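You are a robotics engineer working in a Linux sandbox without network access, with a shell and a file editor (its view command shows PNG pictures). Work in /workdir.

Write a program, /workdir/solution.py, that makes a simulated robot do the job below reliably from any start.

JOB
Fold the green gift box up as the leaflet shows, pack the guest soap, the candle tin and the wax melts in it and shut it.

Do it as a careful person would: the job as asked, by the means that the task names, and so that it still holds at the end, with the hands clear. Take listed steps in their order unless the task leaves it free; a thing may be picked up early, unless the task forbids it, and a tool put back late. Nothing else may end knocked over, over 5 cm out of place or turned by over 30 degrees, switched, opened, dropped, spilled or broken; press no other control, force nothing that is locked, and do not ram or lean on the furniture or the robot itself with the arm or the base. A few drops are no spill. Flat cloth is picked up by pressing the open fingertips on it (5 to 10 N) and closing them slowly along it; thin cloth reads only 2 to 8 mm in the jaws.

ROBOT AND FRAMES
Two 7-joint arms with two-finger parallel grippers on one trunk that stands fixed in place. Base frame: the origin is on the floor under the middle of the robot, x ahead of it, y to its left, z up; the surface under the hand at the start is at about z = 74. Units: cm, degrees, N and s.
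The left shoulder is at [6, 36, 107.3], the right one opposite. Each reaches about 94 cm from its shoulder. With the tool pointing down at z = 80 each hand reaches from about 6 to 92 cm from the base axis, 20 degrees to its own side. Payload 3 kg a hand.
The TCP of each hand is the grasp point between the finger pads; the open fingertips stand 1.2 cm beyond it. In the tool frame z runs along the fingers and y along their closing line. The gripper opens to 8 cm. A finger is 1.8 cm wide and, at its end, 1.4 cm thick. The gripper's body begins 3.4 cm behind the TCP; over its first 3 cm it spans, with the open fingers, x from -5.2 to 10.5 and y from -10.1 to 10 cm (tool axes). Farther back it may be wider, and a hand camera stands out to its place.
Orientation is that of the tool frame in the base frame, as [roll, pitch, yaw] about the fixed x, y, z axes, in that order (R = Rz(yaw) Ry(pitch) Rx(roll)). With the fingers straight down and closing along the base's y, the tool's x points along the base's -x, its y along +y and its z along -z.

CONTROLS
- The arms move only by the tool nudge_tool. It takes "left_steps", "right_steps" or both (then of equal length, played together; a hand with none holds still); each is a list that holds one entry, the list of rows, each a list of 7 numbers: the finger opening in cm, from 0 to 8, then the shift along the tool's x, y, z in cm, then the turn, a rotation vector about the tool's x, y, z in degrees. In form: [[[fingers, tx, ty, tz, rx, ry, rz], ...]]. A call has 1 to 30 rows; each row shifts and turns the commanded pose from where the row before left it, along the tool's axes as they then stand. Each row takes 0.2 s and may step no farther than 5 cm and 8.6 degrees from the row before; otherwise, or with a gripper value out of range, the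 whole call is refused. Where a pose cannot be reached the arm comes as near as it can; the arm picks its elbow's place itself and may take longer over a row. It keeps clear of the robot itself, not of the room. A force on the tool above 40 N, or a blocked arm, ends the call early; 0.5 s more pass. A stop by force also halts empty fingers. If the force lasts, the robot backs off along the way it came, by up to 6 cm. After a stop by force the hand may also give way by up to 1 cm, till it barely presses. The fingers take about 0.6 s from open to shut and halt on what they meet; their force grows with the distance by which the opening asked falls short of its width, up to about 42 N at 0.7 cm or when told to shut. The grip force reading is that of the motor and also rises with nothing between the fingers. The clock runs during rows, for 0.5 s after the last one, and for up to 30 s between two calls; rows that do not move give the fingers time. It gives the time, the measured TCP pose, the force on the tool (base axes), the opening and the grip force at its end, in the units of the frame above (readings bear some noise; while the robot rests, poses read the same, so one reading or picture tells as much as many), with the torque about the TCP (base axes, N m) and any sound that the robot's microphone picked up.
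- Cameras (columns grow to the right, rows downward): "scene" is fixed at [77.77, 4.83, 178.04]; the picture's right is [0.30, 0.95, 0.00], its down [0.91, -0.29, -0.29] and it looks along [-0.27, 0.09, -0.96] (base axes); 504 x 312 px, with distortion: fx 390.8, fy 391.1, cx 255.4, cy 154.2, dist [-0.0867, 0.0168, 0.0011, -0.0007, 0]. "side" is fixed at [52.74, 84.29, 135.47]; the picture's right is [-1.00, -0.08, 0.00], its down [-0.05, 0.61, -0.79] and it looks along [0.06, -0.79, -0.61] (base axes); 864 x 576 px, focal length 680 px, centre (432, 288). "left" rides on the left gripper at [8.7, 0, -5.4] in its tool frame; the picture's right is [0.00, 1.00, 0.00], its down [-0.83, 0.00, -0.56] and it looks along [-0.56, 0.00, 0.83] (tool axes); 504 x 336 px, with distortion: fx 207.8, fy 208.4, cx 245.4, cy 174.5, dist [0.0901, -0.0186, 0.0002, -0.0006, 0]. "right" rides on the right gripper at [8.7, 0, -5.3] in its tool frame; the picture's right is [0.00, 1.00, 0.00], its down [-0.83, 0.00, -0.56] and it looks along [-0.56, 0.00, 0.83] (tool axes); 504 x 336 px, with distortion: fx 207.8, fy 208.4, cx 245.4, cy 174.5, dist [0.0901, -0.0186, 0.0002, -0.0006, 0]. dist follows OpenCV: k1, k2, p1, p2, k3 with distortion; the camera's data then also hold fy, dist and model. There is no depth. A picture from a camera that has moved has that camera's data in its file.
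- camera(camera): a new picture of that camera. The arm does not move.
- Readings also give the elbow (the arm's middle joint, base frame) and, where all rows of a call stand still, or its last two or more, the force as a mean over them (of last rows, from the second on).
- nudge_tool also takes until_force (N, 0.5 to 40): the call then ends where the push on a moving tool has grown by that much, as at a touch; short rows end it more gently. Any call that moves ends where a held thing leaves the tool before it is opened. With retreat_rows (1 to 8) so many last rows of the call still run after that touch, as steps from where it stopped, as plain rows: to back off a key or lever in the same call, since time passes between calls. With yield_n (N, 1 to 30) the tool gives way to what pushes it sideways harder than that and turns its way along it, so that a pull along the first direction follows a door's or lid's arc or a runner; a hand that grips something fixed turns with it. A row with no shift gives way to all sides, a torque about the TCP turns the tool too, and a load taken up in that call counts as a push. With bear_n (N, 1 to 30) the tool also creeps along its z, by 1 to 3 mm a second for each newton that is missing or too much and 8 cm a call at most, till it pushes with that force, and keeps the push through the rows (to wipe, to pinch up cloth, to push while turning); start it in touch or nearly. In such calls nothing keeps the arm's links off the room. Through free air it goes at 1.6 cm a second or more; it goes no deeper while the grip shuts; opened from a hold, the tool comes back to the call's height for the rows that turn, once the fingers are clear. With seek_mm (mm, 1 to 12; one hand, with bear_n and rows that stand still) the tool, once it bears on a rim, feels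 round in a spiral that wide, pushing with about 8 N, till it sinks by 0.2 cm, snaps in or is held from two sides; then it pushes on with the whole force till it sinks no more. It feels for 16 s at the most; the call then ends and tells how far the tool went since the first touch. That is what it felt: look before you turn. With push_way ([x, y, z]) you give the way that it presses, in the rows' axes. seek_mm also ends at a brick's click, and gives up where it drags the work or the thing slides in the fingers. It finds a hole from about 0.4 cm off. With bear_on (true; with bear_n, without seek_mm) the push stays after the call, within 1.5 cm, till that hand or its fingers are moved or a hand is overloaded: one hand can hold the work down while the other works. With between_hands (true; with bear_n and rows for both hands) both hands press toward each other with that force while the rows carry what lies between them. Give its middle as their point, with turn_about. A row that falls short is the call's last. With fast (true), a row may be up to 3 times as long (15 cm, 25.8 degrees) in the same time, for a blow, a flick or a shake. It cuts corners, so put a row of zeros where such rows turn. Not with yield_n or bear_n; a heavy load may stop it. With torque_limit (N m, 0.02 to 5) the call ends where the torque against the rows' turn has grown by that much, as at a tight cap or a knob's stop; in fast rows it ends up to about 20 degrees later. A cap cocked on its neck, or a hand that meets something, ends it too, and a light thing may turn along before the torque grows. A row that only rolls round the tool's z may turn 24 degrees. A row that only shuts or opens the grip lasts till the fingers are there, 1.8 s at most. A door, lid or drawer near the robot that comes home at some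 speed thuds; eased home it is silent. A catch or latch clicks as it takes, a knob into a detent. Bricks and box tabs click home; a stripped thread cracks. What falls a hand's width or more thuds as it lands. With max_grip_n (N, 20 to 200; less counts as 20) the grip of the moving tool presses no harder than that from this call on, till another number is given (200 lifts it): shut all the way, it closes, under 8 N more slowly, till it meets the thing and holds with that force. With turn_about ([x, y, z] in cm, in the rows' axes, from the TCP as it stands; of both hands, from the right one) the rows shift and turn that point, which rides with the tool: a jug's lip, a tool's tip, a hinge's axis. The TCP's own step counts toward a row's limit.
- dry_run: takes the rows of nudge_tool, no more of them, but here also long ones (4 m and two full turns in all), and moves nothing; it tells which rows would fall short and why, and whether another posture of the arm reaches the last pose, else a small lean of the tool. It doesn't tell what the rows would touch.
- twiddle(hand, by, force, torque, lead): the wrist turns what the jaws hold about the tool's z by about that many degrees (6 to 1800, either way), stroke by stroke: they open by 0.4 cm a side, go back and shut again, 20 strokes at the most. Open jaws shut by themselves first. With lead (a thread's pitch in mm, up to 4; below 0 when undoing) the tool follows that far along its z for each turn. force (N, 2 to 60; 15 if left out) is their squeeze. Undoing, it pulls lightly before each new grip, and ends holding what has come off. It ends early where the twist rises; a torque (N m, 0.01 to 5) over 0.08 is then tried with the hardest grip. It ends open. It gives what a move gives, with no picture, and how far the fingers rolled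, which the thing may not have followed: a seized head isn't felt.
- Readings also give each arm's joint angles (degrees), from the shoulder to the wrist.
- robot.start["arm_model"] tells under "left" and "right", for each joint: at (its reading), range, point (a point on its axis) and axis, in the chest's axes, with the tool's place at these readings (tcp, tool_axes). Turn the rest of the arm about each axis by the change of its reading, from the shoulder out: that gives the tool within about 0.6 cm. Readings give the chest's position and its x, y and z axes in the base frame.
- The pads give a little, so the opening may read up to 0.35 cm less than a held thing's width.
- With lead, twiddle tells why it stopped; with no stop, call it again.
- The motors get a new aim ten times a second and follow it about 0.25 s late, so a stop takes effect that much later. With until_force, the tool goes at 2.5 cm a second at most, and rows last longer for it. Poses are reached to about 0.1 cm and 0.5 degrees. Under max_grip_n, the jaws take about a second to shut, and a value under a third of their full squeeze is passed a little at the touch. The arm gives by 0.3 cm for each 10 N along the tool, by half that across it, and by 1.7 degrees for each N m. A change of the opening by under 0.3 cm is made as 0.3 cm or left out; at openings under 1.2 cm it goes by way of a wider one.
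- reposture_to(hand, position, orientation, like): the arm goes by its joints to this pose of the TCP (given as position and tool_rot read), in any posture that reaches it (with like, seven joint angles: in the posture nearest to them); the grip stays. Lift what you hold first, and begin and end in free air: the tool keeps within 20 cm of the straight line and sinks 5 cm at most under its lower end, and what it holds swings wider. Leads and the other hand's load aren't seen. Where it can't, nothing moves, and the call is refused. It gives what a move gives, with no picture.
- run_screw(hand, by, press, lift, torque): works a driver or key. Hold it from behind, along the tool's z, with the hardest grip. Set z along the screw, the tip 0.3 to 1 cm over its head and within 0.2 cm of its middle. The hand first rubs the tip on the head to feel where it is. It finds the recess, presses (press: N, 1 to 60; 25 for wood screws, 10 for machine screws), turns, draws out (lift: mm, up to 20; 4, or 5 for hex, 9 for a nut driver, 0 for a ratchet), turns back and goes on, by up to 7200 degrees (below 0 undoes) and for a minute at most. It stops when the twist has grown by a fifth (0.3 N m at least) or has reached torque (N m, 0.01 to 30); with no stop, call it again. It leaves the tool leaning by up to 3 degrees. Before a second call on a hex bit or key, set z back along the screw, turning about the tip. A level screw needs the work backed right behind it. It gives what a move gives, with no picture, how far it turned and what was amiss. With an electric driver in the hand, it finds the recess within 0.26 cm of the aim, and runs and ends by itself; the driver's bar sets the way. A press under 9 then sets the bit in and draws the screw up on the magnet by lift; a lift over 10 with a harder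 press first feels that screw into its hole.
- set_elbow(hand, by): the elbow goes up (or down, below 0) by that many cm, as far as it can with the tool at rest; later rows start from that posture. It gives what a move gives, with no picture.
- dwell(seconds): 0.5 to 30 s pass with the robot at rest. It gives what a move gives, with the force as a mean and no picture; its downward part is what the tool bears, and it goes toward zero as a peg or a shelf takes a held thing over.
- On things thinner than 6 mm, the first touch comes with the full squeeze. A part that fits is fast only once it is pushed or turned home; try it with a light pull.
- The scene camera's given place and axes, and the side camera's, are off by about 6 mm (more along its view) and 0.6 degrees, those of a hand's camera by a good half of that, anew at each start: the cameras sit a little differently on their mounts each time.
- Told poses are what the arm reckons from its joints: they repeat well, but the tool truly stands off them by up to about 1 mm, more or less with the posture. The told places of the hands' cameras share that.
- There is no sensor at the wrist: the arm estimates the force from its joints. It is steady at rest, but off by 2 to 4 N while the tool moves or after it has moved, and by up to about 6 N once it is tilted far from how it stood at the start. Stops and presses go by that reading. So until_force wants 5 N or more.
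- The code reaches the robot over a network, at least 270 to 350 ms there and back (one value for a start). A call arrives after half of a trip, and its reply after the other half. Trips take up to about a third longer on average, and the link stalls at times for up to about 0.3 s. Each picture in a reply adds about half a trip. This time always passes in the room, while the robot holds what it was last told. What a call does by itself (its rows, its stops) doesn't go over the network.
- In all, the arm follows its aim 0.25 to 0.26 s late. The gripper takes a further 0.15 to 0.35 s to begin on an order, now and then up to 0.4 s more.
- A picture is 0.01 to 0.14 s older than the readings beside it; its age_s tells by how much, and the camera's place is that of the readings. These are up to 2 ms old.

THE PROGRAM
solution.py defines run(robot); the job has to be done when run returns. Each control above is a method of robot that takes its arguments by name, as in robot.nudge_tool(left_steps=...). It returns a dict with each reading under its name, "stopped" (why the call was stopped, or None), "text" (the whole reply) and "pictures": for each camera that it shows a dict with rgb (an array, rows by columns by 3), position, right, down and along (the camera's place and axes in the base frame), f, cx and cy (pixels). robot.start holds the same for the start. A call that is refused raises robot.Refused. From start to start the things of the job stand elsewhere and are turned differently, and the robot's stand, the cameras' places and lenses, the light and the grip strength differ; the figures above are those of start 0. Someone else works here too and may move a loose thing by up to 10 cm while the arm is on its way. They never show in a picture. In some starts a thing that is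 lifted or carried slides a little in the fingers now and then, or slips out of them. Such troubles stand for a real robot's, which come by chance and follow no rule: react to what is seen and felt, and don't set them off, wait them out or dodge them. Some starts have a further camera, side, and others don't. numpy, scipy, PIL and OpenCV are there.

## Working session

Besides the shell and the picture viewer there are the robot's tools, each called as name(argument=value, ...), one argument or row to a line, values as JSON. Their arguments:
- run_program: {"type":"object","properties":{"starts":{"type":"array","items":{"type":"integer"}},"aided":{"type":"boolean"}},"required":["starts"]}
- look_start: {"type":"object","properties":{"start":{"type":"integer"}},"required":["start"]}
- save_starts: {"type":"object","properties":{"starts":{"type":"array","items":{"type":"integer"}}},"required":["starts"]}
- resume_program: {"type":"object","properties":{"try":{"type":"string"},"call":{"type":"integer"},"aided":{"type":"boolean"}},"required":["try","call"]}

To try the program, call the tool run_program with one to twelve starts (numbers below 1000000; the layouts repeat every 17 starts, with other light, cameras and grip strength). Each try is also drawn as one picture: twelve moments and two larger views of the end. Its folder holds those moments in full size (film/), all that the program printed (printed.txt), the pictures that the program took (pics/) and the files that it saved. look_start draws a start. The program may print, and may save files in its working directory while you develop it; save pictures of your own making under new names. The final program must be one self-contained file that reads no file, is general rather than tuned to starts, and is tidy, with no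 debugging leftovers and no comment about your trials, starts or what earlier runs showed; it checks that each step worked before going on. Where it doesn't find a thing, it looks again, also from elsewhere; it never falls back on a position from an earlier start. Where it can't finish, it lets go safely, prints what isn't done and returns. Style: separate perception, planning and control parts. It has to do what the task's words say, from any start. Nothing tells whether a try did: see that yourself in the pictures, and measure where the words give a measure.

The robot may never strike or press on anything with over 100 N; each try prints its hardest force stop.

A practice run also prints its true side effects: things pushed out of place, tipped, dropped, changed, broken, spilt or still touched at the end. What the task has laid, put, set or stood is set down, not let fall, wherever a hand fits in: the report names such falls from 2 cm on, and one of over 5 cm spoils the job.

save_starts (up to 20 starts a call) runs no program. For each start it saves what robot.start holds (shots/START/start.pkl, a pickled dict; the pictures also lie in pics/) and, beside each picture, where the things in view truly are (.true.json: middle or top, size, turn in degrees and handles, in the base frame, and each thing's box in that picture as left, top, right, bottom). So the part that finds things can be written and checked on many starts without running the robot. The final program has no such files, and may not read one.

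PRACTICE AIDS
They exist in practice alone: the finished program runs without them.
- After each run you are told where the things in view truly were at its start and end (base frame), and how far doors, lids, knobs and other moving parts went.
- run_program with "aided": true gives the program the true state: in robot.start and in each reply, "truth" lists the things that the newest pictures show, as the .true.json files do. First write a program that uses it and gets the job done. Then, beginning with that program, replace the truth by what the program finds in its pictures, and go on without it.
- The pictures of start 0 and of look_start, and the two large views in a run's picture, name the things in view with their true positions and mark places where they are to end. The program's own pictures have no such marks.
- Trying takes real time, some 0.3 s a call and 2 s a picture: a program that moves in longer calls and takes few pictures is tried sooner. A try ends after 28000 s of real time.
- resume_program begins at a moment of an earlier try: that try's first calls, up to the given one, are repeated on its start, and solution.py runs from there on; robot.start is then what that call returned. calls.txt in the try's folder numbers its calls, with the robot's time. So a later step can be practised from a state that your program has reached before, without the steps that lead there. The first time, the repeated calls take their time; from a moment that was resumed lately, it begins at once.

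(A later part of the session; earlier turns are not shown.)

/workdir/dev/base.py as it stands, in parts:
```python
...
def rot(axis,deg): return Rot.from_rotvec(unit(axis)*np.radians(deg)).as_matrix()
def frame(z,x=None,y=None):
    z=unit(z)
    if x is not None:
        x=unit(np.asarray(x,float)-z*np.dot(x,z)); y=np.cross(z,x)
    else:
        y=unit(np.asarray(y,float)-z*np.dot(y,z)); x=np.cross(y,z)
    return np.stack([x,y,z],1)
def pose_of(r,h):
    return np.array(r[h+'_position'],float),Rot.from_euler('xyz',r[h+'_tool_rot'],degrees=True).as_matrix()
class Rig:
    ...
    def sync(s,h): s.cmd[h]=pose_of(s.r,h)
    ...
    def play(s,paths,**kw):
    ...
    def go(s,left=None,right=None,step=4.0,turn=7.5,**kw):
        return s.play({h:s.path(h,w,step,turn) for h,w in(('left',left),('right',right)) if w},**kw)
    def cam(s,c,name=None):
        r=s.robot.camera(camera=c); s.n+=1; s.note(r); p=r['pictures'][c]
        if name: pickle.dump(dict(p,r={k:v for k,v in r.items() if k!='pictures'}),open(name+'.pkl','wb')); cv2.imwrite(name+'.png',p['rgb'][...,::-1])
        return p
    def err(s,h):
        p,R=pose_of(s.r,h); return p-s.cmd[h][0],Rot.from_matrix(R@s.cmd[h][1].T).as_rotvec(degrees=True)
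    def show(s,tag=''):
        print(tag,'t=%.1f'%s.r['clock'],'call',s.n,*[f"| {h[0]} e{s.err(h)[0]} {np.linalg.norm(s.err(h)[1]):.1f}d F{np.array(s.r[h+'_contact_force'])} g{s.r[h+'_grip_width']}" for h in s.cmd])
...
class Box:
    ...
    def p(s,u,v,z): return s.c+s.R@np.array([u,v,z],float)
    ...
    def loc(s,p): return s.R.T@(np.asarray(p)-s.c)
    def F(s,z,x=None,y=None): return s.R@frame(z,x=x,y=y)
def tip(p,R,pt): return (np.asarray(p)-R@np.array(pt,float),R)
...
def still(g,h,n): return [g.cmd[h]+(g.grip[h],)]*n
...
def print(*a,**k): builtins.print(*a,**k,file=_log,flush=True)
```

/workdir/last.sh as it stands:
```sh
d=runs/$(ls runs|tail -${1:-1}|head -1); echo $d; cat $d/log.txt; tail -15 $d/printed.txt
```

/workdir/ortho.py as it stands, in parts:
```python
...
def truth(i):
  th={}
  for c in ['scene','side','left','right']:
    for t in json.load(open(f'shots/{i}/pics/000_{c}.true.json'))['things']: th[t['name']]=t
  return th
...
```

View /workdir/v/a.png

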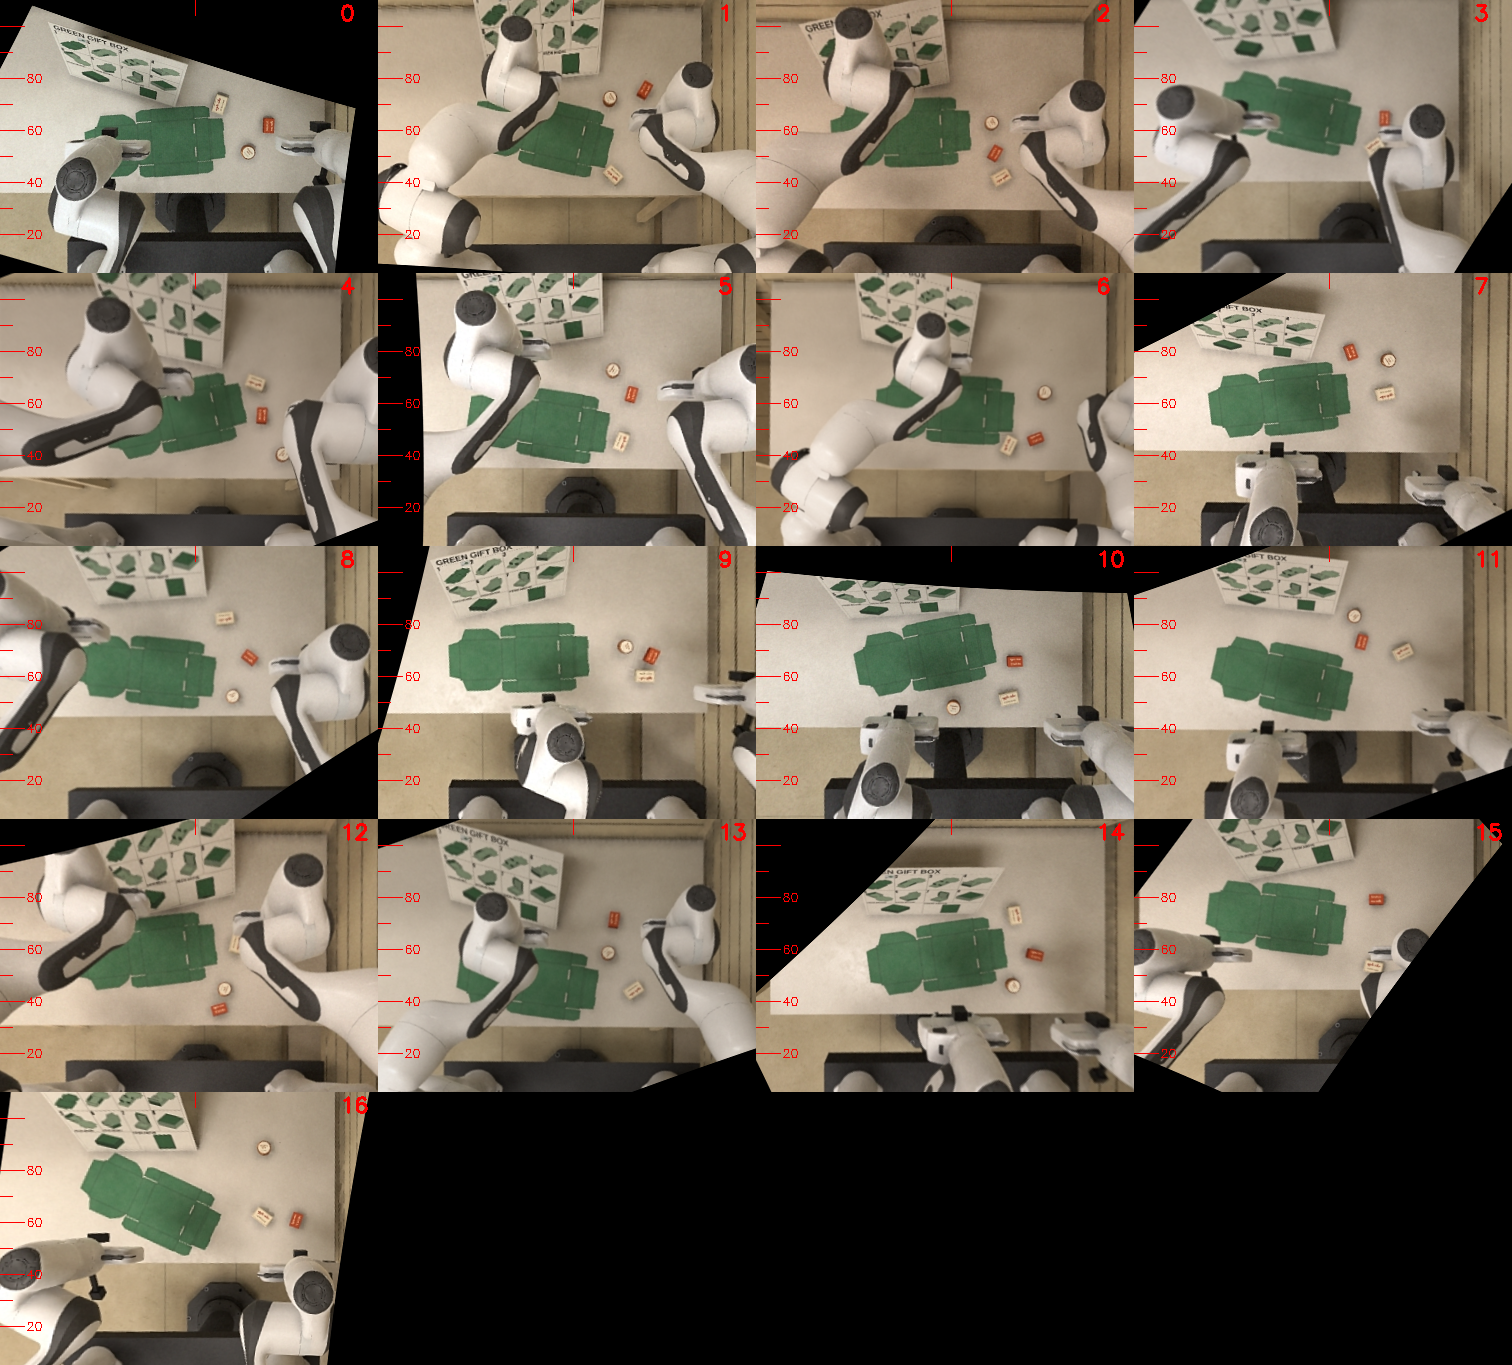

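```bash
cd /workdir; cat >> dev/base.py <<'E'
DOWN=np.array([0,0,-1.])
def rollpath(g,h,p,R,grip,way):
    """level turn of the wrist the given way round (+1/-1 about base z), then on to R"""
    a=g.cmd[h]; ang=lambda M:math.degrees(math.atan2(M[1,0],M[0,0]))
    d=(ang(R)-ang(a[1]))%360
    if way<0: d-=360
    return [(a[0]+(np.asarray(p)-a[0])*k/3,rot([0,0,1],d*k/3)@a[1],grip) for k in (1,2)]+[(p,R,grip)]
def press(g,h,n,on=False):
    g.go(**{h:[(g.cmd[h][0]-[0,0,2.5],g.cmd[h][1])]},step=.25,until_force=5)
    return g.play({h:still(g,h,6)},bear_n=n,push_way=(g.cmd[h][1].T@DOWN).tolist(),**({'bear_on':True} if on else {}))
def ang(g,*names): return {k:v['now'] for k,v in g.truth.items() if 'now' in v and (abs(v['now'])>0.4 or k in names)}
def rep(g,B,tag,PT=(0,0,1.2)):
    b=g.truth['green gift box']
    print(tag,*[f"{h[0]}{B.loc(pose_of(g.r,h)[0]+pose_of(g.r,h)[1]@np.array(PT))} F{np.round(B.R.T@g.r[h+'_contact_force'],0)}" for h in g.cmd],ang(g),B.loc(b['centre']),b['yaw'],b['tilt'],g.r.get('sound',''),'#%d'%g.n)
E
cat > dev/e1.py <<'E'
def run(robot):
    g=Rig(robot); B=Box(g)
    R=B.F(DOWN,x=[-1,0,0])
    g.go(left=[(B.p(0,6,12),R,8),(B.p(0,6,2.5),R,8)])
    press(g,'left',8); rep(g,B,'pressed')
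    z=g.cmd['left'][0][2]
    g.go(left=[([49,10,z],frame(DOWN,x=[-1,0,0]))],step=1,turn=2,bear_n=8); rep(g,B,'dragged')
    g.go(left=[(g.cmd['left'][0]+[0,0,12],g.cmd['left'][1])]); B=Box(g); rep(g,B,'up')
    PT=[-.9,0,1.2]; V=2.5
    def T(s,u,z,tilt):
        R=B.F([-s*math.sin(math.radians(tilt)),0,-math.cos(math.radians(tilt))],x=[s,0,0]); return tip(B.p(s*u,V,z),R,PT)+(8,)
    both=lambda *W,**k:g.go(left=[T(1,*w) for w in W],right=[T(-1,*w) for w in W],**k)
    g.go(left=rollpath(g,'left',*T(1,14,12,0),1),step=5,turn=8.5)
    g.go(right=[T(-1,14,12,0)]); g.show()
    both((14,1,-3))
    zs={}
    for h in g.cmd:
        g.go(**{h:[(g.cmd[h][0]-[0,0,2],g.cmd[h][1])]},step=.2,until_force=5); rep(g,B,'touch',PT)
    both((14,.02,-3))
    g.cam('left','l0'); g.cam('side','s0')
    for u in (13.4,13.2,13.1,13.0,12.9): both((u,.02,-3)); rep(g,B,u,PT)
    g.cam('left','l1')
    both((12.9,2.5,-3),step=.4); rep(g,B,'lift',PT); g.cam('side','s1')
    for u in (12.8,12.7,12.6,12.5,12.4,12.3,12.1): both((u,2.5,-3)); rep(g,B,u,PT)
    g.cam('side','s2')
E
cat dev/base.py dev/e1.py > solution.py
```

```text
(no output)
```

run_program(
  starts=[6],
  aided=true,
)

```text
start 6: the program ran to its end; ended at 49 s after 29 calls; force stops 0; side effects: none; picture: runs/019_start6/film.png
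truly, at the start (base frame, cm): green gift box middle [58.0, -5.0, 74.1], turned -2.0 degrees; guest soap middle [44.0, -22.3, 75.1], turned -26.0 degrees; green gift box inside top [58.0, -4.8, 74.3], turned -2.0 degrees; candle tin middle [64.4, -35.8, 75.1], turned -15.0 degrees; wax melts middle [46.7, -32.6, 75.0], turned 111.0 degrees; green gift box back wall middle [58.5, 6.2, 74.1], turned to -0.0 degrees (shut 90.0, open 0.0); green gift box right back ear middle [69.1, 5.7, 74.1], turned to 0.0 degrees (shut 90.0, open 0.0); green gift box right side middle [68.7, -5.4, 74.1], turned to -0.0 degrees (shut 90.0, open 0.0); green gift box lid middle [58.9, 16.8, 74.1], turned to 0.0 degrees (shut 90.0, open 0.0); green gift box left back ear middle [47.8, 6.6, 74.1], turned to 0.0 degrees (shut 90.0, open 0.0); green gift box right lid wing middle [68.6, 16.7, 74.1], turned to 0.0 degrees (shut 90.0, open 0.0); green gift box left side middle [47.4, -4.5, 74.1], turned to -0.0 degrees (shut 90.0, open 0.0); green gift box left lid wing middle [49.3, 17.6, 74.1], turned to 0.0 degrees (shut 90.0, open 0.0); green gift box front wall middle [57.5, -16.2, 74.1], turned to -0.0 degrees (shut 90.0, open 0.0); gift box leaflet middle [89.5, 11.9, 87.3], turned -103.0 degrees; green gift box right front ear middle [68.2, -16.7, 74.1], turned to -0.0 degrees (shut 90.0, open 0.0)
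truly, at the end (base frame, cm): green gift box middle [52.3, 0.7, 74.2], turned 1.0 degrees; guest soap middle [43.9, -22.3, 75.1], turned -25.0 degrees; green gift box inside top [52.3, 0.8, 74.3], turned 1.0 degrees; candle tin middle [64.4, -35.8, 75.1], turned -15.0 degrees; wax melts middle [46.7, -32.6, 75.0], turned 111.0 degrees; green gift box right back ear middle [62.8, 11.9, 74.2], turned to 0.0 degrees (shut 90.0, open 0.0); green gift box right side middle [62.9, 0.8, 74.2], turned to 0.0 degrees (shut 90.0, open 0.0); green gift box left front ear middle [41.8, -10.7, 74.2], turned to 0.0 degrees (shut 90.0, open 0.0); green gift box back wall middle [52.1, 11.8, 74.1], turned to -0.0 degrees (shut 90.0, open 0.0); green gift box wall top middle [52.4, -13.4, 74.2], turned to 0.0 degrees (shut 90.0, open 0.0); green gift box inner wall middle [52.5, -16.2, 74.2], turned to -0.0 degrees (shut 90.0, open 0.0); green gift box front wall middle [52.4, -10.5, 74.2], turned to 0.0 degrees (shut 90.0, open 0.0); green gift box right lid wing middle [61.6, 22.9, 74.2], turned to 0.0 degrees (shut 90.0, open 0.0); green gift box left side middle [41.6, 0.5, 74.2], turned to 0.0 degrees (shut 90.0, open 0.0); green gift box right front ear middle [63.1, -10.5, 74.2], turned to 0.0 degrees (shut 90.0, open 0.0); green gift box lid middle [52.0, 22.5, 74.1], turned to 0.0 degrees (shut 90.0, open 0.0)
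truly, parts that move: green gift box back wall turns from 90 (shut) to 0 (open) degrees: -0 at the start, -0 to -0 on the way, -0 at the end; green gift box right back ear turns from 90 (shut) to 0 (open) degrees: 0 at the start, 0 to 0 on the way, 0 at the end; green gift box right side turns from 90 (shut) to 0 (open) degrees: -0 at the start, -0 to -0 on the way, 0 at the end; green gift box lid turns from 90 (shut) to 0 (open) degrees: 0 at the start, 0 to 0 on the way, 0 at the end; green gift box left back ear turns from 90 (shut) to 0 (open) degrees: 0 at the start, 0 to 0 on the way, 0 at the end; green gift box right lid wing turns from 90 (shut) to 0 (open) degrees: 0 at the start, 0 to 0 on the way, 0 at the end; green gift box left side turns from 90 (shut) to 0 (open) degrees: -0 at the start, -0 to -0 on the way, 0 at the end; green gift box left lid wing turns from 90 (shut) to 0 (open) degrees: 0 at the start, 0 to 0.1 on the way, 0.1 at the end
```

```bash
cd /workdir; sh last.sh
```

```text
runs/019_start6
pressed l[0.09 5.95 0.35] F[-1.  1.  8.] r[ -7.64 -45.    25.3 ] F[-0.  0. -0.] {} [0.1 0.  0.1] -2.0 0  #3
dragged l[-9.43 14.57  0.35] F[ 2. -2.  9.] r[ -7.63 -45.01  25.3 ] F[-0.  0. -1.] {} [-5.89  5.4   0.1 ] 1.0 0  #4
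up l[-3.12  9.44 11.97] F[0. 0. 0.] r[ -4.35 -50.33  25.29] F[-0.  0. -1.] {} [0.  0.  0.2] 1.0 0  #5
   extra {'left hand out of reach, approached as far as the arm can': 'row 18 (row 18: joint 7 at its end (1 is at the shoulder); short by 0.7 cm and 6.0 degrees)'}
   extra {'right hand out of reach, approached as far as the arm can': 'row 10 (row 10: the arm would meet the other arm; short by 2.0 cm and 0.0 degrees)'}
 t=20.3 call 7 | l e[-5.22  2.09 -0.33] 51.3d F[-1.  -0.5  1. ] g8.0 | r e[  3.7  -16.86   4.28] 0.3d F[ 1.6  1.1 -0.6] g8.0
   extra {'left hand out of reach, approached as far as the arm can': 'row 1 (row 1: the arm would meet the other arm; short by 2.6 cm and 1.0 degrees)'}
touch l[9.08 5.38 8.64] F[0. 1. 1.] r[-10.56 -14.52  12.6 ] F[ 0.  1. -0.] {} [0.  0.  0.2] 1.0 0  #9
touch l[9.07 5.37 8.65] F[-0.  1.  1.] r[-10.54 -14.49  10.58] F[ 1. -1.  1.] {} [0.  0.  0.2] 1.0 0  #10
13.4 l[8.72 5.76 9.65] F[ 0.  0. -0.] r[-10.01 -14.5   11.6 ] F[-0. -1. -1.] {} [0.  0.  0.2] 1.0 0  #14
13.2 l[8.57 5.99 9.72] F[ 0. -0.  0.] r[ -9.82 -14.51  11.6 ] F[-0. -1. -0.] {} [0.  0.  0.2] 1.0 0  #15
13.1 l[8.59 6.05 9.66] F[0. 0. 0.] r[ -9.61 -14.52  11.62] F[ 0. -1.  0.] {} [0.  0.  0.2] 1.0 0  #16
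13.0 l[8.49 6.16 9.68] F[ 0. -0.  0.] r[ -9.51 -14.53  11.59] F[-1. -1.  0.] {} [0.  0.  0.2] 1.0 0  #17
12.9 l[8.5  6.14 9.68] F[ 0. -0.  0.] r[ -9.42 -14.53  11.61] F[-1. -1.  0.] {} [0.  0.  0.2] 1.0 0  #18
lift l[ 8.46  6.08 12.16] F[-1.  1.  0.] r[ -9.53 -14.44  14.13] F[ 0.  1. -0.] {} [0.  0.  0.2] 1.0 0  #20
12.8 l[ 8.47  6.16 12.14] F[-1.  1. -0.] r[ -9.4  -14.45  14.11] F[0. 1. 0.] {} [0.  0.  0.2] 1.0 0  #22
12.7 l[ 8.37  6.27 12.14] F[-1.  1.  0.] r[ -9.32 -14.44  14.11] F[0. 1. 0.] {} [0.  0.  0.2] 1.0 0  #23
12.6 l[ 8.37  6.38 12.13] F[-1.  1.  0.] r[ -9.2  -14.45  14.13] F[0. 1. 0.] {} [0.  0.  0.2] 1.0 0  #24
12.5 l[ 8.27  6.37 12.17] F[-1.  0.  0.] r[ -9.12 -14.48  14.12] F[ 0.  1. -0.] {} [0.  0.  0.2] 1.0 0  #25
12.4 l[ 8.16  6.45 12.25] F[-1.  0. -0.] r[ -9.03 -14.45  14.12] F[0. 1. 0.] {} [0.  0.  0.2] 1.0 0  #26
12.3 l[ 8.18  6.58 12.25] F[-1.  0. -0.] r[ -8.93 -14.46  14.12] F[0. 1. 0.] {} [0.  0.  0.2] 1.0 0  #27
12.1 l[ 8.01  6.69 12.25] F[-1.  0.  0.] r[ -8.75 -14.47  14.18] F[-0.  2. -1.] {} [0.  0.  0.2] 1.0 0  #28
```

```bash
cd /workdir; cat > dev/kin.py <<'E'
import pickle,numpy as np
from scipy.spatial.transform import Rotation as Rot
class Arm:
    def __init__(s,start,h):
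        m=start['arm_model'][h]; s.at=np.array(m['at']); s.lim=np.array(m['range']); A=np.array(start['chest axes']).T; c=np.array(start['chest position'])
        s.pt=np.array(m['point'])@A.T+c; s.ax=np.array(m['axis'])@A.T; s.ax/=np.linalg.norm(s.ax,axis=1)[:,None]
        s.tcp=A@m['tcp']+c; s.R=A@np.array(m['tool_axes']).T
    def fk(s,q):
        R=np.eye(3);t=np.zeros(3);P=[];A=[]
        for p,a,d in zip(s.pt,s.ax,np.radians(q-s.at)):
            P.append(R@p+t);A.append(R@a); M=Rot.from_rotvec(a*d).as_matrix(); t=t+R@(p-M@p); R=R@M
        return R@s.tcp+t,R@s.R,np.array(P),np.array(A)
    def ik(s,q,p,R,n=12):
        for _ in range(n):
            t,M,P,A=s.fk(q); e=np.r_[(p-t)/30,Rot.from_matrix(R@M.T).as_rotvec()]
            if np.linalg.norm(e)<1e-3: break
            J=np.vstack([np.cross(A,t-P).T/30,A.T]); d=J.T@np.linalg.solve(J@J.T+1e-3*np.eye(6),e)
            q=np.clip(q+np.degrees(d)*min(1,.3/np.abs(d).max()),s.lim[:,0],s.lim[:,1])
        t,M,P,A=s.fk(q)
        return q,np.linalg.norm(p-t),np.degrees(np.linalg.norm(Rot.from_matrix(R@M.T).as_rotvec()))
if __name__=='__main__':
    np.set_printoptions(precision=1,suppress=True,linewidth=160)
    st=pickle.load(open('shots/6/start.pkl','rb'))
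    for h in('left','right'): print(st['arm_model'][h]['range'],st[h+'_joint angles'],st[h+'_position'],st[h+'_elbow'])
    for n in('l0','s2'):
        r=pickle.load(open(f'runs/019_start6/{n}.pkl','rb'))['r']; print(r.keys())
    o=pickle.load(open('runs/018_start9/guard.pkl','rb')); a=Arm(st,'right'); q=np.array(st['right_joint angles'])
    for k in (0,70,140):
        x=o[k]; print(x['jr'],x['jl'],x['right'][0],a.fk(np.array(x['jr']))[0])
    for i in range(17):
        s=pickle.load(open(f'shots/{i}/start.pkl','rb')); print(i,s['left_position'],s['left_joint angles'],s['right_position'],s['right_joint angles'],s['chest position'],s['left_tool_rot'])
E
python dev/kin.py
```

```text
[[-164.0, 164.0], [-99.0, 99.0], [-164.0, 164.0], [6.0, 174.0], [-164.0, 164.0], [-33.0, 179.0], [-209.0, 119.0]] [26.3, 17.9, 4.8, 101.2, -1.7, 61.0, 31.6] [61.01, 3.48, 102.79] [21.38, 27.61, 134.9]
[[-164.0, 164.0], [-99.0, 99.0], [-164.0, 164.0], [6.0, 174.0], [-164.0, 164.0], [-33.0, 179.0], [-209.0, 119.0]] [-18.2, -11.8, 0.5, 142.4, 0.1, 49.4, -17.9] [48.81, -49.71, 100.5] [7.51, -36.42, 139.89]
dict_keys(['stopped', 'text', 'taken', 'truth'])
dict_keys(['stopped', 'text', 'taken', 'truth'])
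[15.1, 17.4, 14.7, 123.9, -6.8, 39.7, -55.5] [11.2, 1.3, -1.9, 136.7, -0.2, 42.0, 9.4] [55.  -8.  89.9] [55.  -8.  89.9]
[28.7, 15.1, -0.6, 128.6, 29.6, 31.5, 93.8] [11.2, 1.3, -1.9, 136.7, -0.2, 42.1, 9.4] [55.1 -8.  90. ] [55. -8. 90.]
[26.0, 16.7, 3.7, 124.2, -1.7, 38.9, 30.9] [11.2, 1.3, -1.9, 136.6, -0.2, 42.1, 9.4] [55.  -8.  89.9] [55.1 -8.  90. ]
0 [60.77, 23.31, 103.4] [8.5, 4.6, 4.6, 118.5, -0.4, 56.9, 13.3] [62.97, -27.93, 107.45] [4.8, 4.6, 3.3, 112.2, -0.3, 63.1, 8.3] [-0.0, 0.01, 107.3] [-180.0, 0.0, -180.0]
1 [56.06, 15.39, 103.12] [18.2, 1.3, 4.2, 123.1, -0.1, 55.6, 22.4] [47.08, -24.72, 101.22] [7.6, -16.7, 7.6, 146.0, 2.8, 50.6, 13.2] [-0.01, 0.02, 107.29] [180.0, 0.0, -180.0]
2 [66.66, 19.44, 101.68] [11.2, 16.7, 4.5, 104.6, -1.5, 58.8, 16.2] [54.77, -25.43, 97.92] [8.0, -1.2, 4.2, 134.7, 0.1, 46.5, 12.1] [0.01, -0.01, 107.3] [-180.0, 0.0, 180.0]
3 [57.84, 16.42, 100.71] [12.5, 5.2, 8.3, 122.0, -0.9, 52.8, 21.4] [54.28, -31.22, 99.45] [2.6, -4.9, 3.0, 136.5, 0.3, 48.4, 5.4] [-0.0, 0.02, 107.31] [180.0, 0.0, 180.0]
4 [48.23, 5.25, 101.24] [27.3, -0.4, 8.8, 128.2, 0.1, 52.1, 36.0] [37.97, -36.93, 107.22] [-1.9, -42.4, 0.2, 156.7, 0.2, 65.8, -1.9] [0.02, -0.02, 107.33] [180.0, 0.0, -180.0]
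5 [68.14, 15.3, 102.4] [14.2, 20.9, 4.8, 97.3, -2.0, 61.8, 19.7] [57.01, -30.96, 107.26] [3.1, -5.9, 2.5, 125.3, 0.3, 60.6, 5.4] [0.0, 0.01, 107.29] [180.0, 0.1, -179.9]
6 [61.01, 3.48, 102.79] [26.3, 17.9, 4.8, 101.2, -1.7, 61.0, 31.6] [48.81, -49.71, 100.5] [-18.2, -11.8, 0.5, 142.4, 0.1, 49.4, -17.9] [0.0, -0.0, 107.32] [-180.0, 0.0, 180.0]
7 [52.34, 18.81, 104.81] [15.4, -7.6, 4.8, 130.9, 0.8, 56.7, 19.7] [44.95, -24.9, 100.6] [8.8, -19.9, 7.1, 150.1, 3.2, 49.7, 13.5] [-0.01, -0.0, 107.31] [180.0, 0.0, 179.9]
8 [64.31, 27.03, 107.93] [4.6, 6.9, 4.3, 108.6, -0.5, 64.5, 9.1] [56.58, -32.42, 103.37] [1.9, -4.5, 2.1, 129.7, 0.4, 54.8, 4.0] [-0.0, -0.02, 107.3] [-180.0, 0.0, 180.0]
9 [52.93, 15.37, 100.58] [18.6, -1.5, 5.1, 130.5, 0.1, 50.9, 23.6] [59.68, -29.48, 107.91] [5.6, -1.4, 1.4, 119.0, 0.0, 62.5, 6.9] [0.01, -0.02, 107.32] [-180.0, 0.0, 180.0]
10 [54.78, 14.7, 97.82] [19.2, 4.1, 4.4, 128.2, -0.4, 47.7, 23.9] [56.78, -31.97, 103.33] [2.3, -4.0, 2.2, 129.1, 0.2, 55.0, 4.4] [0.02, -0.01, 107.29] [-180.0, 0.0, -180.0]
11 [50.84, 20.2, 101.78] [13.9, -8.6, 5.4, 136.7, 1.1, 51.8, 18.5] [57.35, -26.91, 103.36] [5.4, -2.1, 4.6, 126.9, 0.2, 55.2, 10.0] [0.0, -0.01, 107.29] [180.0, 0.0, 179.9]
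12 [58.82, 20.39, 100.53] [11.7, 4.7, 4.8, 123.0, -0.5, 52.3, 16.9] [53.43, -21.51, 100.23] [12.0, -3.8, 4.9, 134.0, 0.5, 49.9, 16.7] [0.01, -0.01, 107.3] [-180.0, 0.1, -179.9]
13 [50.88, 15.75, 107.62] [18.7, -9.6, 5.4, 128.7, 1.0, 60.8, 23.5] [55.56, -30.77, 102.0] [3.5, -4.9, 2.4, 132.4, 0.4, 52.5, 5.7] [-0.01, 0.01, 107.29] [-180.0, 0.0, -180.0]
14 [48.22, 5.53, 102.33] [32.0, -1.5, 3.8, 127.8, 0.1, 53.7, 35.8] [46.86, -27.83, 103.18] [5.6, -20.1, 5.6, 146.0, 2.4, 53.9, 9.5] [-0.01, -0.0, 107.31] [-180.0, 0.0, -180.0]
15 [55.86, 24.97, 102.83] [5.2, -3.6, 7.2, 129.4, 0.5, 54.1, 12.1] [56.52, -27.01, 99.33] [5.6, -0.2, 4.5, 131.1, 0.0, 49.2, 10.1] [0.01, 0.0, 107.3] [-180.0, 0.0, -180.0]
16 [52.62, 11.49, 107.64] [22.0, -3.8, 5.6, 122.2, 0.4, 61.5, 27.5] [48.42, -37.61, 106.65] [-2.1, -21.0, -0.1, 141.5, -0.1, 59.4, -2.1] [-0.02, 0.01, 107.32] [180.0, 0.0, 180.0]
```

```bash
cd /workdir; cat > dev/e1.py <<'E'
def run(robot):
    g=Rig(robot); B=Box(g)
    R=B.F(DOWN,x=[-1,0,0])
    g.go(left=[(B.p(0,6,12),R,8),(B.p(0,6,2.5),R,8)])
    press(g,'left',8); rep(g,B,'pressed')
    for n,st,d in((4,.4,[-2,2,0]),(8,.2,[-2,2,0]),(20,.4,[-2,2,0]),(20,1,[-2,2,0])):
        g.play({'left':still(g,'left',4)},bear_n=n)
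        g.go(left=[(g.cmd['left'][0]+d,g.cmd['left'][1])],step=st,bear_n=n); rep(g,B,'dragged %d'%n)
    g.go(left=[(g.cmd['left'][0]+[0,0,12],g.cmd['left'][1])]); B=Box(g); rep(g,B,'up')
    PT=[-.9,0,1.2]; V=2.5
    def T(s,u,z,tilt):
        R=B.F([-s*math.sin(math.radians(tilt)),0,-math.cos(math.radians(tilt))],x=[s,0,0]); return tip(B.p(s*u,V,z),R,PT)+(8,)
    both=lambda *W,**k:g.go(left=[T(1,*w) for w in W],right=[T(-1,*w) for w in W],**k)
    g.go(left=rollpath(g,'left',*T(1,14,12,0),-1),step=5,turn=8.5)
    g.go(right=[T(-1,14,12,0)]); g.show()
    both((14,1,-3))
    for h in g.cmd:
        g.go(**{h:[(g.cmd[h][0]-[0,0,2],g.cmd[h][1])]},step=.2,until_force=5); rep(g,B,'touch',PT)
    both((14,.02,-3))
    g.cam('left','l0'); g.cam('side','s0')
    for u in (13.4,13.2,13.1,13.0,12.9): both((u,.02,-3)); rep(g,B,u,PT)
    g.cam('left','l1')
    both((12.9,2.5,-3),step=.4); rep(g,B,'lift',PT); g.cam('side','s1')
    for u in (12.8,12.7,12.6,12.5,12.4,12.3,12.1): both((u,2.5,-3)); rep(g,B,u,PT)
    g.cam('side','s2')
E
cat dev/base.py dev/e1.py > solution.py
```

```text
(no output)
```

run_program(
  starts=[6],
  aided=true,
)

```text
start 6: the program ran to its end; ended at 59 s after 36 calls; force stops 1, the hardest at 42 N; side effects: none; picture: runs/020_start6/film.png
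truly, at the start (base frame, cm): green gift box middle [58.0, -5.0, 74.1], turned -2.0 degrees; guest soap middle [44.0, -22.3, 75.1], turned -26.0 degrees; green gift box inside top [58.0, -4.8, 74.3], turned -2.0 degrees; candle tin middle [64.4, -35.8, 75.1], turned -15.0 degrees; wax melts middle [46.7, -32.6, 75.0], turned 111.0 degrees; green gift box back wall middle [58.5, 6.2, 74.1], turned to -0.0 degrees (shut 90.0, open 0.0); green gift box right back ear middle [69.1, 5.7, 74.1], turned to 0.0 degrees (shut 90.0, open 0.0); green gift box right side middle [68.7, -5.4, 74.1], turned to -0.0 degrees (shut 90.0, open 0.0); green gift box lid middle [58.9, 16.8, 74.1], turned to 0.0 degrees (shut 90.0, open 0.0); green gift box left back ear middle [47.8, 6.6, 74.1], turned to 0.0 degrees (shut 90.0, open 0.0); green gift box right lid wing middle [68.6, 16.7, 74.1], turned to 0.0 degrees (shut 90.0, open 0.0); green gift box left side middle [47.4, -4.5, 74.1], turned to -0.0 degrees (shut 90.0, open 0.0); green gift box left lid wing middle [49.3, 17.6, 74.1], turned to 0.0 degrees (shut 90.0, open 0.0); green gift box front wall middle [57.5, -16.2, 74.1], turned to -0.0 degrees (shut 90.0, open 0.0); gift box leaflet middle [89.5, 11.9, 87.3], turned -103.0 degrees; green gift box right front ear middle [68.2, -16.7, 74.1], turned to -0.0 degrees (shut 90.0, open 0.0)
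truly, at the end (base frame, cm): green gift box middle [52.6, 0.5, 74.2], turned -1.0 degrees; green gift box inside top [52.6, 0.6, 74.3], turned -1.0 degrees; candle tin middle [64.4, -35.8, 75.1], turned -15.0 degrees; wax melts middle [46.7, -32.6, 75.0], turned 111.0 degrees; green gift box right side middle [63.2, 0.3, 74.2], turned to 1.1 degrees (shut 90.0, open 0.0); green gift box left side middle [41.9, 0.6, 74.2], turned to 0.8 degrees (shut 90.0, open 0.0); green gift box right back ear middle [63.4, 11.4, 74.3], turned to 1.3 degrees (shut 90.0, open 0.0); green gift box left back ear middle [42.1, 11.8, 74.2], turned to 0.4 degrees (shut 90.0, open 0.0); green gift box right front ear middle [63.0, -10.9, 74.2], turned to 0.2 degrees (shut 90.0, open 0.0); green gift box left front ear middle [41.7, -10.6, 74.2], turned to 1.0 degrees (shut 90.0, open 0.0); green gift box back wall middle [52.7, 11.7, 74.2], turned to 0.0 degrees (shut 90.0, open 0.0); green gift box front wall middle [52.4, -10.7, 74.2], turned to 0.3 degrees (shut 90.0, open 0.0); green gift box right lid wing middle [62.5, 22.5, 74.2], turned to 0.5 degrees (shut 90.0, open 0.0); green gift box left lid wing middle [43.3, 22.8, 74.2], turned to 0.0 degrees (shut 90.0, open 0.0); green gift box wall top middle [52.4, -13.5, 74.2], turned to 0.4 degrees (shut 90.0, open 0.0); green gift box inner wall middle [52.3, -16.3, 74.2], turned to 0.4 degrees (shut 90.0, open 0.0)
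truly, parts that move: green gift box back wall turns from 90 (shut) to 0 (open) degrees: -0 at the start, -1.6 to -0 on the way, 0 at the end; green gift box right back ear turns from 90 (shut) to 0 (open) degrees: 0 at the start, 0 to 1.3 on the way, 1.3 at the end; green gift box right side turns from 90 (shut) to 0 (open) degrees: -0 at the start, -0.1 to 1.9 on the way, 1.1 at the end; green gift box lid turns from 90 (shut) to 0 (open) degrees: 0 at the start, 0 to 0 on the way, -0 at the end; green gift box left back ear turns from 90 (shut) to 0 (open) degrees: 0 at the start, 0 to 0.4 on the way, 0.4 at the end; green gift box right lid wing turns from 90 (shut) to 0 (open) degrees: 0 at the start, 0 to 0.5 on the way, 0.5 at the end; green gift box left side turns from 90 (shut) to 0 (open) degrees: -0 at the start, -0 to 2.5 on the way, 0.8 at the end; green gift box left lid wing turns from 90 (shut) to 0 (open) degrees: 0 at the start, 0 to 0 on the way, 0 at the end
```

```bash
cd /workdir; sh last.sh
```

```text
runs/020_start6
pressed l[0.1  5.94 0.35] F[-1.  1.  7.] r[ -7.63 -45.    25.3 ] F[-0.  0. -0.] {} [0.  0.  0.1] -2.0 0  #3
dragged 4 l[-2.04  7.87  0.37] F[-1. -0.  4.] r[ -7.63 -45.    25.3 ] F[-0.  0. -0.] {} [-1.13  0.96  0.1 ] -3.0 0  #5
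dragged 8 l[-4.01  9.78  0.34] F[ 3. -2.  8.] r[ -7.63 -45.    25.3 ] F[-0.  0. -0.] {} [-2.58  2.21  0.1 ] -1.0 0  #7
dragged 20 l[-5.79 11.41  0.32] F[ 4. -5. 19.] r[ -7.64 -45.01  25.3 ] F[-0.  0. -0.] {} [-4.13  3.56  0.1 ] -1.0 0  #9
dragged 20 l[-7.81 13.33  0.32] F[ 6. -6. 20.] r[ -7.63 -45.02  25.29] F[-0.  0. -0.] {} [-5.98  4.99  0.1 ] -1.0 0  #11
up l[-2.    8.64 11.4 ] F[-1. -0. -0.] r[ -2.42 -50.04  25.29] F[-1.  1. -1.] {} [0.  0.  0.2] -1.0 0  #12
 t=34.6 call 14 | l e[-0.34  0.47 -1.11] 0.8d F[-1.2  0.4  0. ] g8.0 | r e[ 0.06 -0.01 -0.06] 0.1d F[0.6 1.2 0. ] g8.0
STOP stopped in row 3 (left hand): the force on the tool passed its limit at 42 N (the readings are from after the 
touch l[13.47  2.92  0.06] F[-2.  1.  1.] r[-13.97   2.35   1.12] F[-1.  2.  1.] {} [0.  0.  0.2] -1.0 0  #16
touch l[13.48  2.93  0.06] F[-2.  1.  1.] r[-13.95   2.36   0.09] F[ 0.  2. -0.] {} [0.  0.  0.2] -1.0 0  #17
13.4 l[13.41  2.48  0.1 ] F[-1.  1.  1.] r[-13.51   2.5    0.04] F[-2.  2.  2.] {} [0.  0.  0.2] -1.0 0  #21
13.2 l[13.19  2.47  0.08] F[-1.  1.  1.] r[-13.32   2.54   0.06] F[-3.  1.  3.] {} [0.  0.  0.2] -1.0 0  #22
13.1 l[13.11  2.48  0.09] F[0. 0. 1.] r[-13.21   2.55   0.05] F[-2.  2.  1.] {} [-0.1 -0.   0.2] -1.0 0  #23
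13.0 l[13.12  2.49  0.07] F[2. 1. 2.] r[-13.17   2.55   0.05] F[-3.  1. -0.] {} [0.  0.  0.2] -1.0 0  #24
12.9 l[13.11  2.51  0.13] F[ 4. -0.  1.] r[-13.16   2.55   0.05] F[-5.  1.  0.] {} [0.  0.  0.2] -1.0 0  #25
lift l[13.14  2.61  2.56] F[ 4. -1.  1.] r[-13.13   2.6    2.37] F[-6.  3. -3.] {'back wall': -1.6} [-0.   0.1  2.5] -1.0 0  #27
12.8 l[13.16  2.6   2.58] F[ 6. -1.  1.] r[-13.11   2.55   2.38] F[-8.  3. -2.] {'back wall': -1.6} [-0.   0.1  2.6] -1.0 0  #29
12.7 l[13.13  2.62  2.67] F[ 9. -0.  1.] r[-13.13   2.59   2.34] F[-10.   2.  -2.] {'back wall': -1.6} [-0.   0.1  2.6] -1.0 1  #30
12.6 l[13.13  2.65  2.67] F[11. -1.  1.] r[-13.13   2.56   2.28] F[-12.   2.  -2.] {'back wall': -1.6, 'left side': 0.6} [-0.   0.1  2.5] -1.0 1  #31
12.5 l[13.12  2.68  2.71] F[13. -1.  1.] r[-13.12   2.54   2.3 ] F[-14.   2.  -2.] {'back wall': -1.6, 'left side': 0.7} [-0.   0.1  2.6] 0.0 1  #32
12.4 l[13.08  2.68  2.75] F[15. -0.  1.] r[-13.13   2.57   2.28] F[-16.   2.  -2.] {'back wall': -1.6, 'right side': 0.7, 'left side': 1.2} [-0.   0.1  2.5] 0.0 1  #33
12.3 l[13.09  2.7   2.76] F[18. -0.  2.] r[-13.12   2.56   2.24] F[-19.   2.  -2.] {'back wall': -1.6, 'right side': 1.9, 'left side': 2.5} [-0.   0.1  2.4] 0.0 1  #34
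12.1 l[12.23  2.65  2.59] F[-1.  0.  0.] r[-12.24   2.69   2.51] F[-0.  1.  1.] {'right back ear': 1.3, 'right side': 1.1, 'right lid wing': 0.5, 'left side': 0.8, 'left front ear': 1.0} [0.5  0.21 0.2 ] -1.0 0  #35
```

```bash
cd /workdir; cat >> dev/base.py <<'E'
def settle(g,tol=.15):
    W={}
    for h in g.cmd:
        e,w=g.err(h)
        if np.linalg.norm(e)>tol or np.linalg.norm(w)>.7:
            W[h]=[g.cmd[h]]; g.sync(h)
    if W: g.go(**W)
sin=lambda a:math.sin(math.radians(a)); cos=lambda a:math.cos(math.radians(a))
E
cat > dev/e1.py <<'E'
def run(robot):
    g=Rig(robot); B=Box(g)
    R=B.F(DOWN,x=[-1,0,0])
    g.go(left=[(B.p(0,6,12),R,8),(B.p(0,6,2.5),R,8)])
    press(g,'left',15)
    g.go(left=[(g.cmd['left'][0]+[-9,11,0],g.cmd['left'][1])],step=1.5,bear_n=15); rep(g,B,'dragged')
    g.go(left=[(g.cmd['left'][0]+[0,0,12],g.cmd['left'][1])]); B=Box(g); rep(g,B,'up')
    PT=[-.9,0,1.2]; V=2.5
    def T(s,u,z,tilt,pt=PT,dv=0):
        R=B.F([-s*sin(tilt),0,-cos(tilt)],x=[s,0,0]); return tip(B.p(s*u,V+s*dv,z),R,pt)+(8,)
    both=lambda *W,**k:g.go(left=[T(1,*w) for w in W],right=[T(-1,*w) for w in W],**k)
    g.go(left=rollpath(g,'left',*T(1,14,12,0),-1),step=5,turn=8.5)
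    g.go(right=[T(-1,14,12,0)]); settle(g); g.show()
    for tl,dv in((0,0),(17,0),(25,0),(17,3.5),(0,3.5)):
        both((10,10,tl,[0,0,1.2],dv)); settle(g)
        r=both((2.5,10,tl,[0,0,1.2],dv),step=.5,until_force=8); rep(g,B,'guard %s %s'%(tl,dv)); print(r['stopped'])
        g.sync('left');g.sync('right')
    both((14,8,0)); settle(g)
    both((14,1,0)); settle(g)
    for h in g.cmd:
        g.go(**{h:[(g.cmd[h][0]-[0,0,2],g.cmd[h][1])]},step=.2,until_force=5); rep(g,B,'touch',PT)
    both((14,.0,0))
    both((12.7,0,0),step=.3); rep(g,B,'sq',PT)
    both((12.6,0.3,0),(12.1,.3,0),step=.15); rep(g,B,'sq',PT)
    for a in range(8,60,8):
        A=lambda a:(8.15+5*cos(a)-np.interp(a,[15,45],[1.05,.7]),5*sin(a),0)
        both(A(a-2),A(a),A(a+2),A(a+4)); rep(g,B,a+4,PT)
        if a>20 and g.truth['left side']['now']<a-15: break
    g.cam('side','s2')
    both((14,3,0),step=.5); rep(g,B,'rel',PT)
E
cat dev/base.py dev/e1.py > solution.py
```

```text
(no output)
```

run_program(
  starts=[6],
  aided=true,
)

```text
start 6: the program ran to its end; ended at 67 s after 31 calls; force stops 0; side effects: none; picture: runs/021_start6/film.png
truly, at the start (base frame, cm): green gift box middle [58.0, -5.0, 74.1], turned -2.0 degrees; guest soap middle [44.0, -22.3, 75.1], turned -26.0 degrees; green gift box inside top [58.0, -4.8, 74.3], turned -2.0 degrees; candle tin middle [64.4, -35.8, 75.1], turned -15.0 degrees; wax melts middle [46.7, -32.6, 75.0], turned 111.0 degrees; green gift box back wall middle [58.5, 6.2, 74.1], turned to -0.0 degrees (shut 90.0, open 0.0); green gift box right back ear middle [69.1, 5.7, 74.1], turned to 0.0 degrees (shut 90.0, open 0.0); green gift box right side middle [68.7, -5.4, 74.1], turned to -0.0 degrees (shut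 90.0, open 0.0); green gift box lid middle [58.9, 16.8, 74.1], turned to 0.0 degrees (shut 90.0, open 0.0); green gift box left back ear middle [47.8, 6.6, 74.1], turned to 0.0 degrees (shut 90.0, open 0.0); green gift box right lid wing middle [68.6, 16.7, 74.1], turned to 0.0 degrees (shut 90.0, open 0.0); green gift box left side middle [47.4, -4.5, 74.1], turned to -0.0 degrees (shut 90.0, open 0.0); green gift box left lid wing middle [49.3, 17.6, 74.1], turned to 0.0 degrees (shut 90.0, open 0.0); green gift box front wall middle [57.5, -16.2, 74.1], turned to -0.0 degrees (shut 90.0, open 0.0); gift box leaflet middle [89.5, 11.9, 87.3], turned -103.0 degrees; green gift box right front ear middle [68.2, -16.7, 74.1], turned to -0.0 degrees (shut 90.0, open 0.0)
truly, at the end (base frame, cm): green gift box middle [50.9, 3.3, 74.2], turned -1.0 degrees; guest soap middle [43.9, -22.3, 75.1], turned -25.0 degrees; green gift box inside top [51.0, 3.5, 74.3], turned -1.0 degrees; candle tin middle [64.4, -35.8, 75.1], turned -15.0 degrees; wax melts middle [46.7, -32.6, 75.0], turned 111.0 degrees; green gift box right side middle [61.6, 3.1, 74.2], turned to 0.6 degrees (shut 90.0, open 0.0); green gift box left side middle [40.3, 3.5, 74.2], turned to -0.0 degrees (shut 90.0, open 0.0); green gift box left back ear middle [40.5, 14.7, 74.2], turned to 0.0 degrees (shut 90.0, open 0.0); green gift box right back ear middle [61.8, 14.2, 74.2], turned to 0.3 degrees (shut 90.0, open 0.0); green gift box right front ear middle [61.4, -8.1, 74.2], turned to 0.3 degrees (shut 90.0, open 0.0); green gift box left front ear middle [40.1, -7.7, 74.2], turned to 0.9 degrees (shut 90.0, open 0.0); green gift box back wall middle [51.2, 14.5, 74.2], turned to -0.0 degrees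 (shut 90.0, open 0.0); green gift box front wall middle [50.7, -7.9, 74.2], turned to 0.3 degrees (shut 90.0, open 0.0); green gift box left lid wing middle [41.8, 25.7, 74.2], turned to 0.1 degrees (shut 90.0, open 0.0); green gift box right lid wing middle [61.0, 25.3, 74.2], turned to 0.5 degrees (shut 90.0, open 0.0); green gift box wall top middle [50.7, -10.7, 74.2], turned to -0.1 degrees (shut 90.0, open 0.0)
truly, parts that move: green gift box back wall turns from 90 (shut) to 0 (open) degrees: -0 at the start, -1.4 to -0 on the way, -0 at the end; green gift box right back ear turns from 90 (shut) to 0 (open) degrees: 0 at the start, 0 to 0.3 on the way, 0.3 at the end; green gift box right side turns from 90 (shut) to 0 (open) degrees: -0 at the start, -0 to 0.6 on the way, 0.6 at the end; green gift box lid turns from 90 (shut) to 0 (open) degrees: 0 at the start, 0 to 0 on the way, -0 at the end; green gift box left back ear turns from 90 (shut) to 0 (open) degrees: 0 at the start, 0 to 0.1 on the way, 0 at the end; green gift box right lid wing turns from 90 (shut) to 0 (open) degrees: 0 at the start, 0 to 0.5 on the way, 0.5 at the end; green gift box left side turns from 90 (shut) to 0 (open) degrees: -0 at the start, -0 to 0.1 on the way, -0 at the end; green gift box left lid wing turns from 90 (shut) to 0 (open) degrees: 0 at the start, 0 to 0.1 on the way, 0.1 at the end
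```

```bash
cd /workdir; sh last.sh
```

```text
runs/021_start6
dragged l[-8.98 16.39  0.31] F[ 5. -5. 15.] r[ -7.63 -45.02  25.29] F[0. 0. 1.] {} [-7.48  7.84  0.1 ] -1.0 0  #4
up l[-1.84  8.8  11.55] F[-1. -1.  0.] r[ -0.13 -52.94  25.29] F[1. 1. 0.] {} [0.  0.  0.2] -2.0 0  #5
 t=21.1 call 8 | l e[ 0.01  0.02 -0.1 ] 0.4d F[-1.   0.9 -0.8] g8.0 | r e[ 0.02  0.04 -0.05] 0.2d F[ 1.3  1.7 -0.2] g8.0
STOP stopped in row 2 (left hand): the arm was blocked (arm near the other arm); the commanded pose is now the meas
guard 0 0 l[9.99 2.52 9.94] F[-1.  0.  1.] r[-10.     2.5    9.87] F[-0.  1.  0.] {} [0.  0.  0.2] -2.0 0  #10
stopped in row 2 (left hand): the arm was blocked (arm near the other arm); the commanded pose is now the measured one
guard 17 0 l[3.3  2.59 9.95] F[-0.  1.  2.] r[-3.29  2.55  9.92] F[ 1. -2.  1.] {} [0.  0.  0.2] -2.0 0  #12
stopped in row 15 (left hand): the force on the tool changed by as much as was asked (hand on the other arm); the commanded pose now lies on the row's line, as far along as the tool got
guard 25 0 l[ 2.58  2.42 10.01] F[1. 1. 0.] r[-2.53  2.47 10.06] F[-0.  2.  0.] {} [0.  0.  0.2] -2.0 0  #14
None
guard 17 3.5 l[2.45 5.99 9.94] F[-1.  2.  1.] r[-2.47 -1.    9.95] F[-2.  1. -1.] {} [0.  0.  0.2] -2.0 0  #16
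None
guard 0 3.5 l[ 3.78  6.   10.01] F[-0.  1. -0.] r[-3.81 -0.98  9.96] F[-2. -0.  1.] {} [0.  0.  0.2] -2.0 0  #18
stopped in row 15 (right hand): the force on the tool changed by as much as was asked (hand on the other arm); the commanded pose now lies on the row's line, as far along as the tool got
touch l[14.02  2.46  0.07] F[-1.  0.  3.] r[-14.03   2.47   1.  ] F[ 1.  1. -1.] {} [0.  0.  0.2] -2.0 0  #22
touch l[14.02  2.47  0.07] F[-1.  0.  3.] r[-14.05   2.52   0.05] F[-1.  1.  2.] {} [0.  0.  0.2] -2.0 0  #23
sq l[13.09  2.63  0.07] F[11. -0.  1.] r[-13.16   2.51   0.06] F[-13.   0.   6.] {} [-0.   0.1  0.2] -2.0 0  #25
sq l[13.06  2.79  0.54] F[23. -1.  0.] r[-13.17   2.53   0.06] F[-24.   2.   1.] {} [-0.   0.1  0.4] -1.0 1  #26
12 l[12.98  2.85  1.26] F[26. -0. -0.] r[-13.22   2.58   0.74] F[-27.   2.  -1.] {'back wall': -1.4} [-0.11  0.2   1.1 ] -1.0 1  #27
20 l[11.91  2.52  1.72] F[-1.  1.  0.] r[-11.85   2.49   1.68] F[-0.  0. -1.] {'right side': 0.6, 'right lid wing': 0.5, 'left front ear': 0.9} [0.1 0.1 0.2] -1.0 0  #28
28 l[11.66  2.46  2.4 ] F[-1.  0. -0.] r[-11.6    2.48   2.38] F[-0.  1. -0.] {'right side': 0.6, 'right lid wing': 0.5, 'left front ear': 0.9} [0.1 0.1 0.2] -1.0 0  #29
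rel l[13.97  2.53  3.01] F[-2. -1. -0.] r[-13.96   2.43   3.01] F[2. 1. 1.] {'right side': 0.6, 'right lid wing': 0.5, 'left front ear': 0.9} [0.1 0.1 0.2] -1.0 0  #31
```

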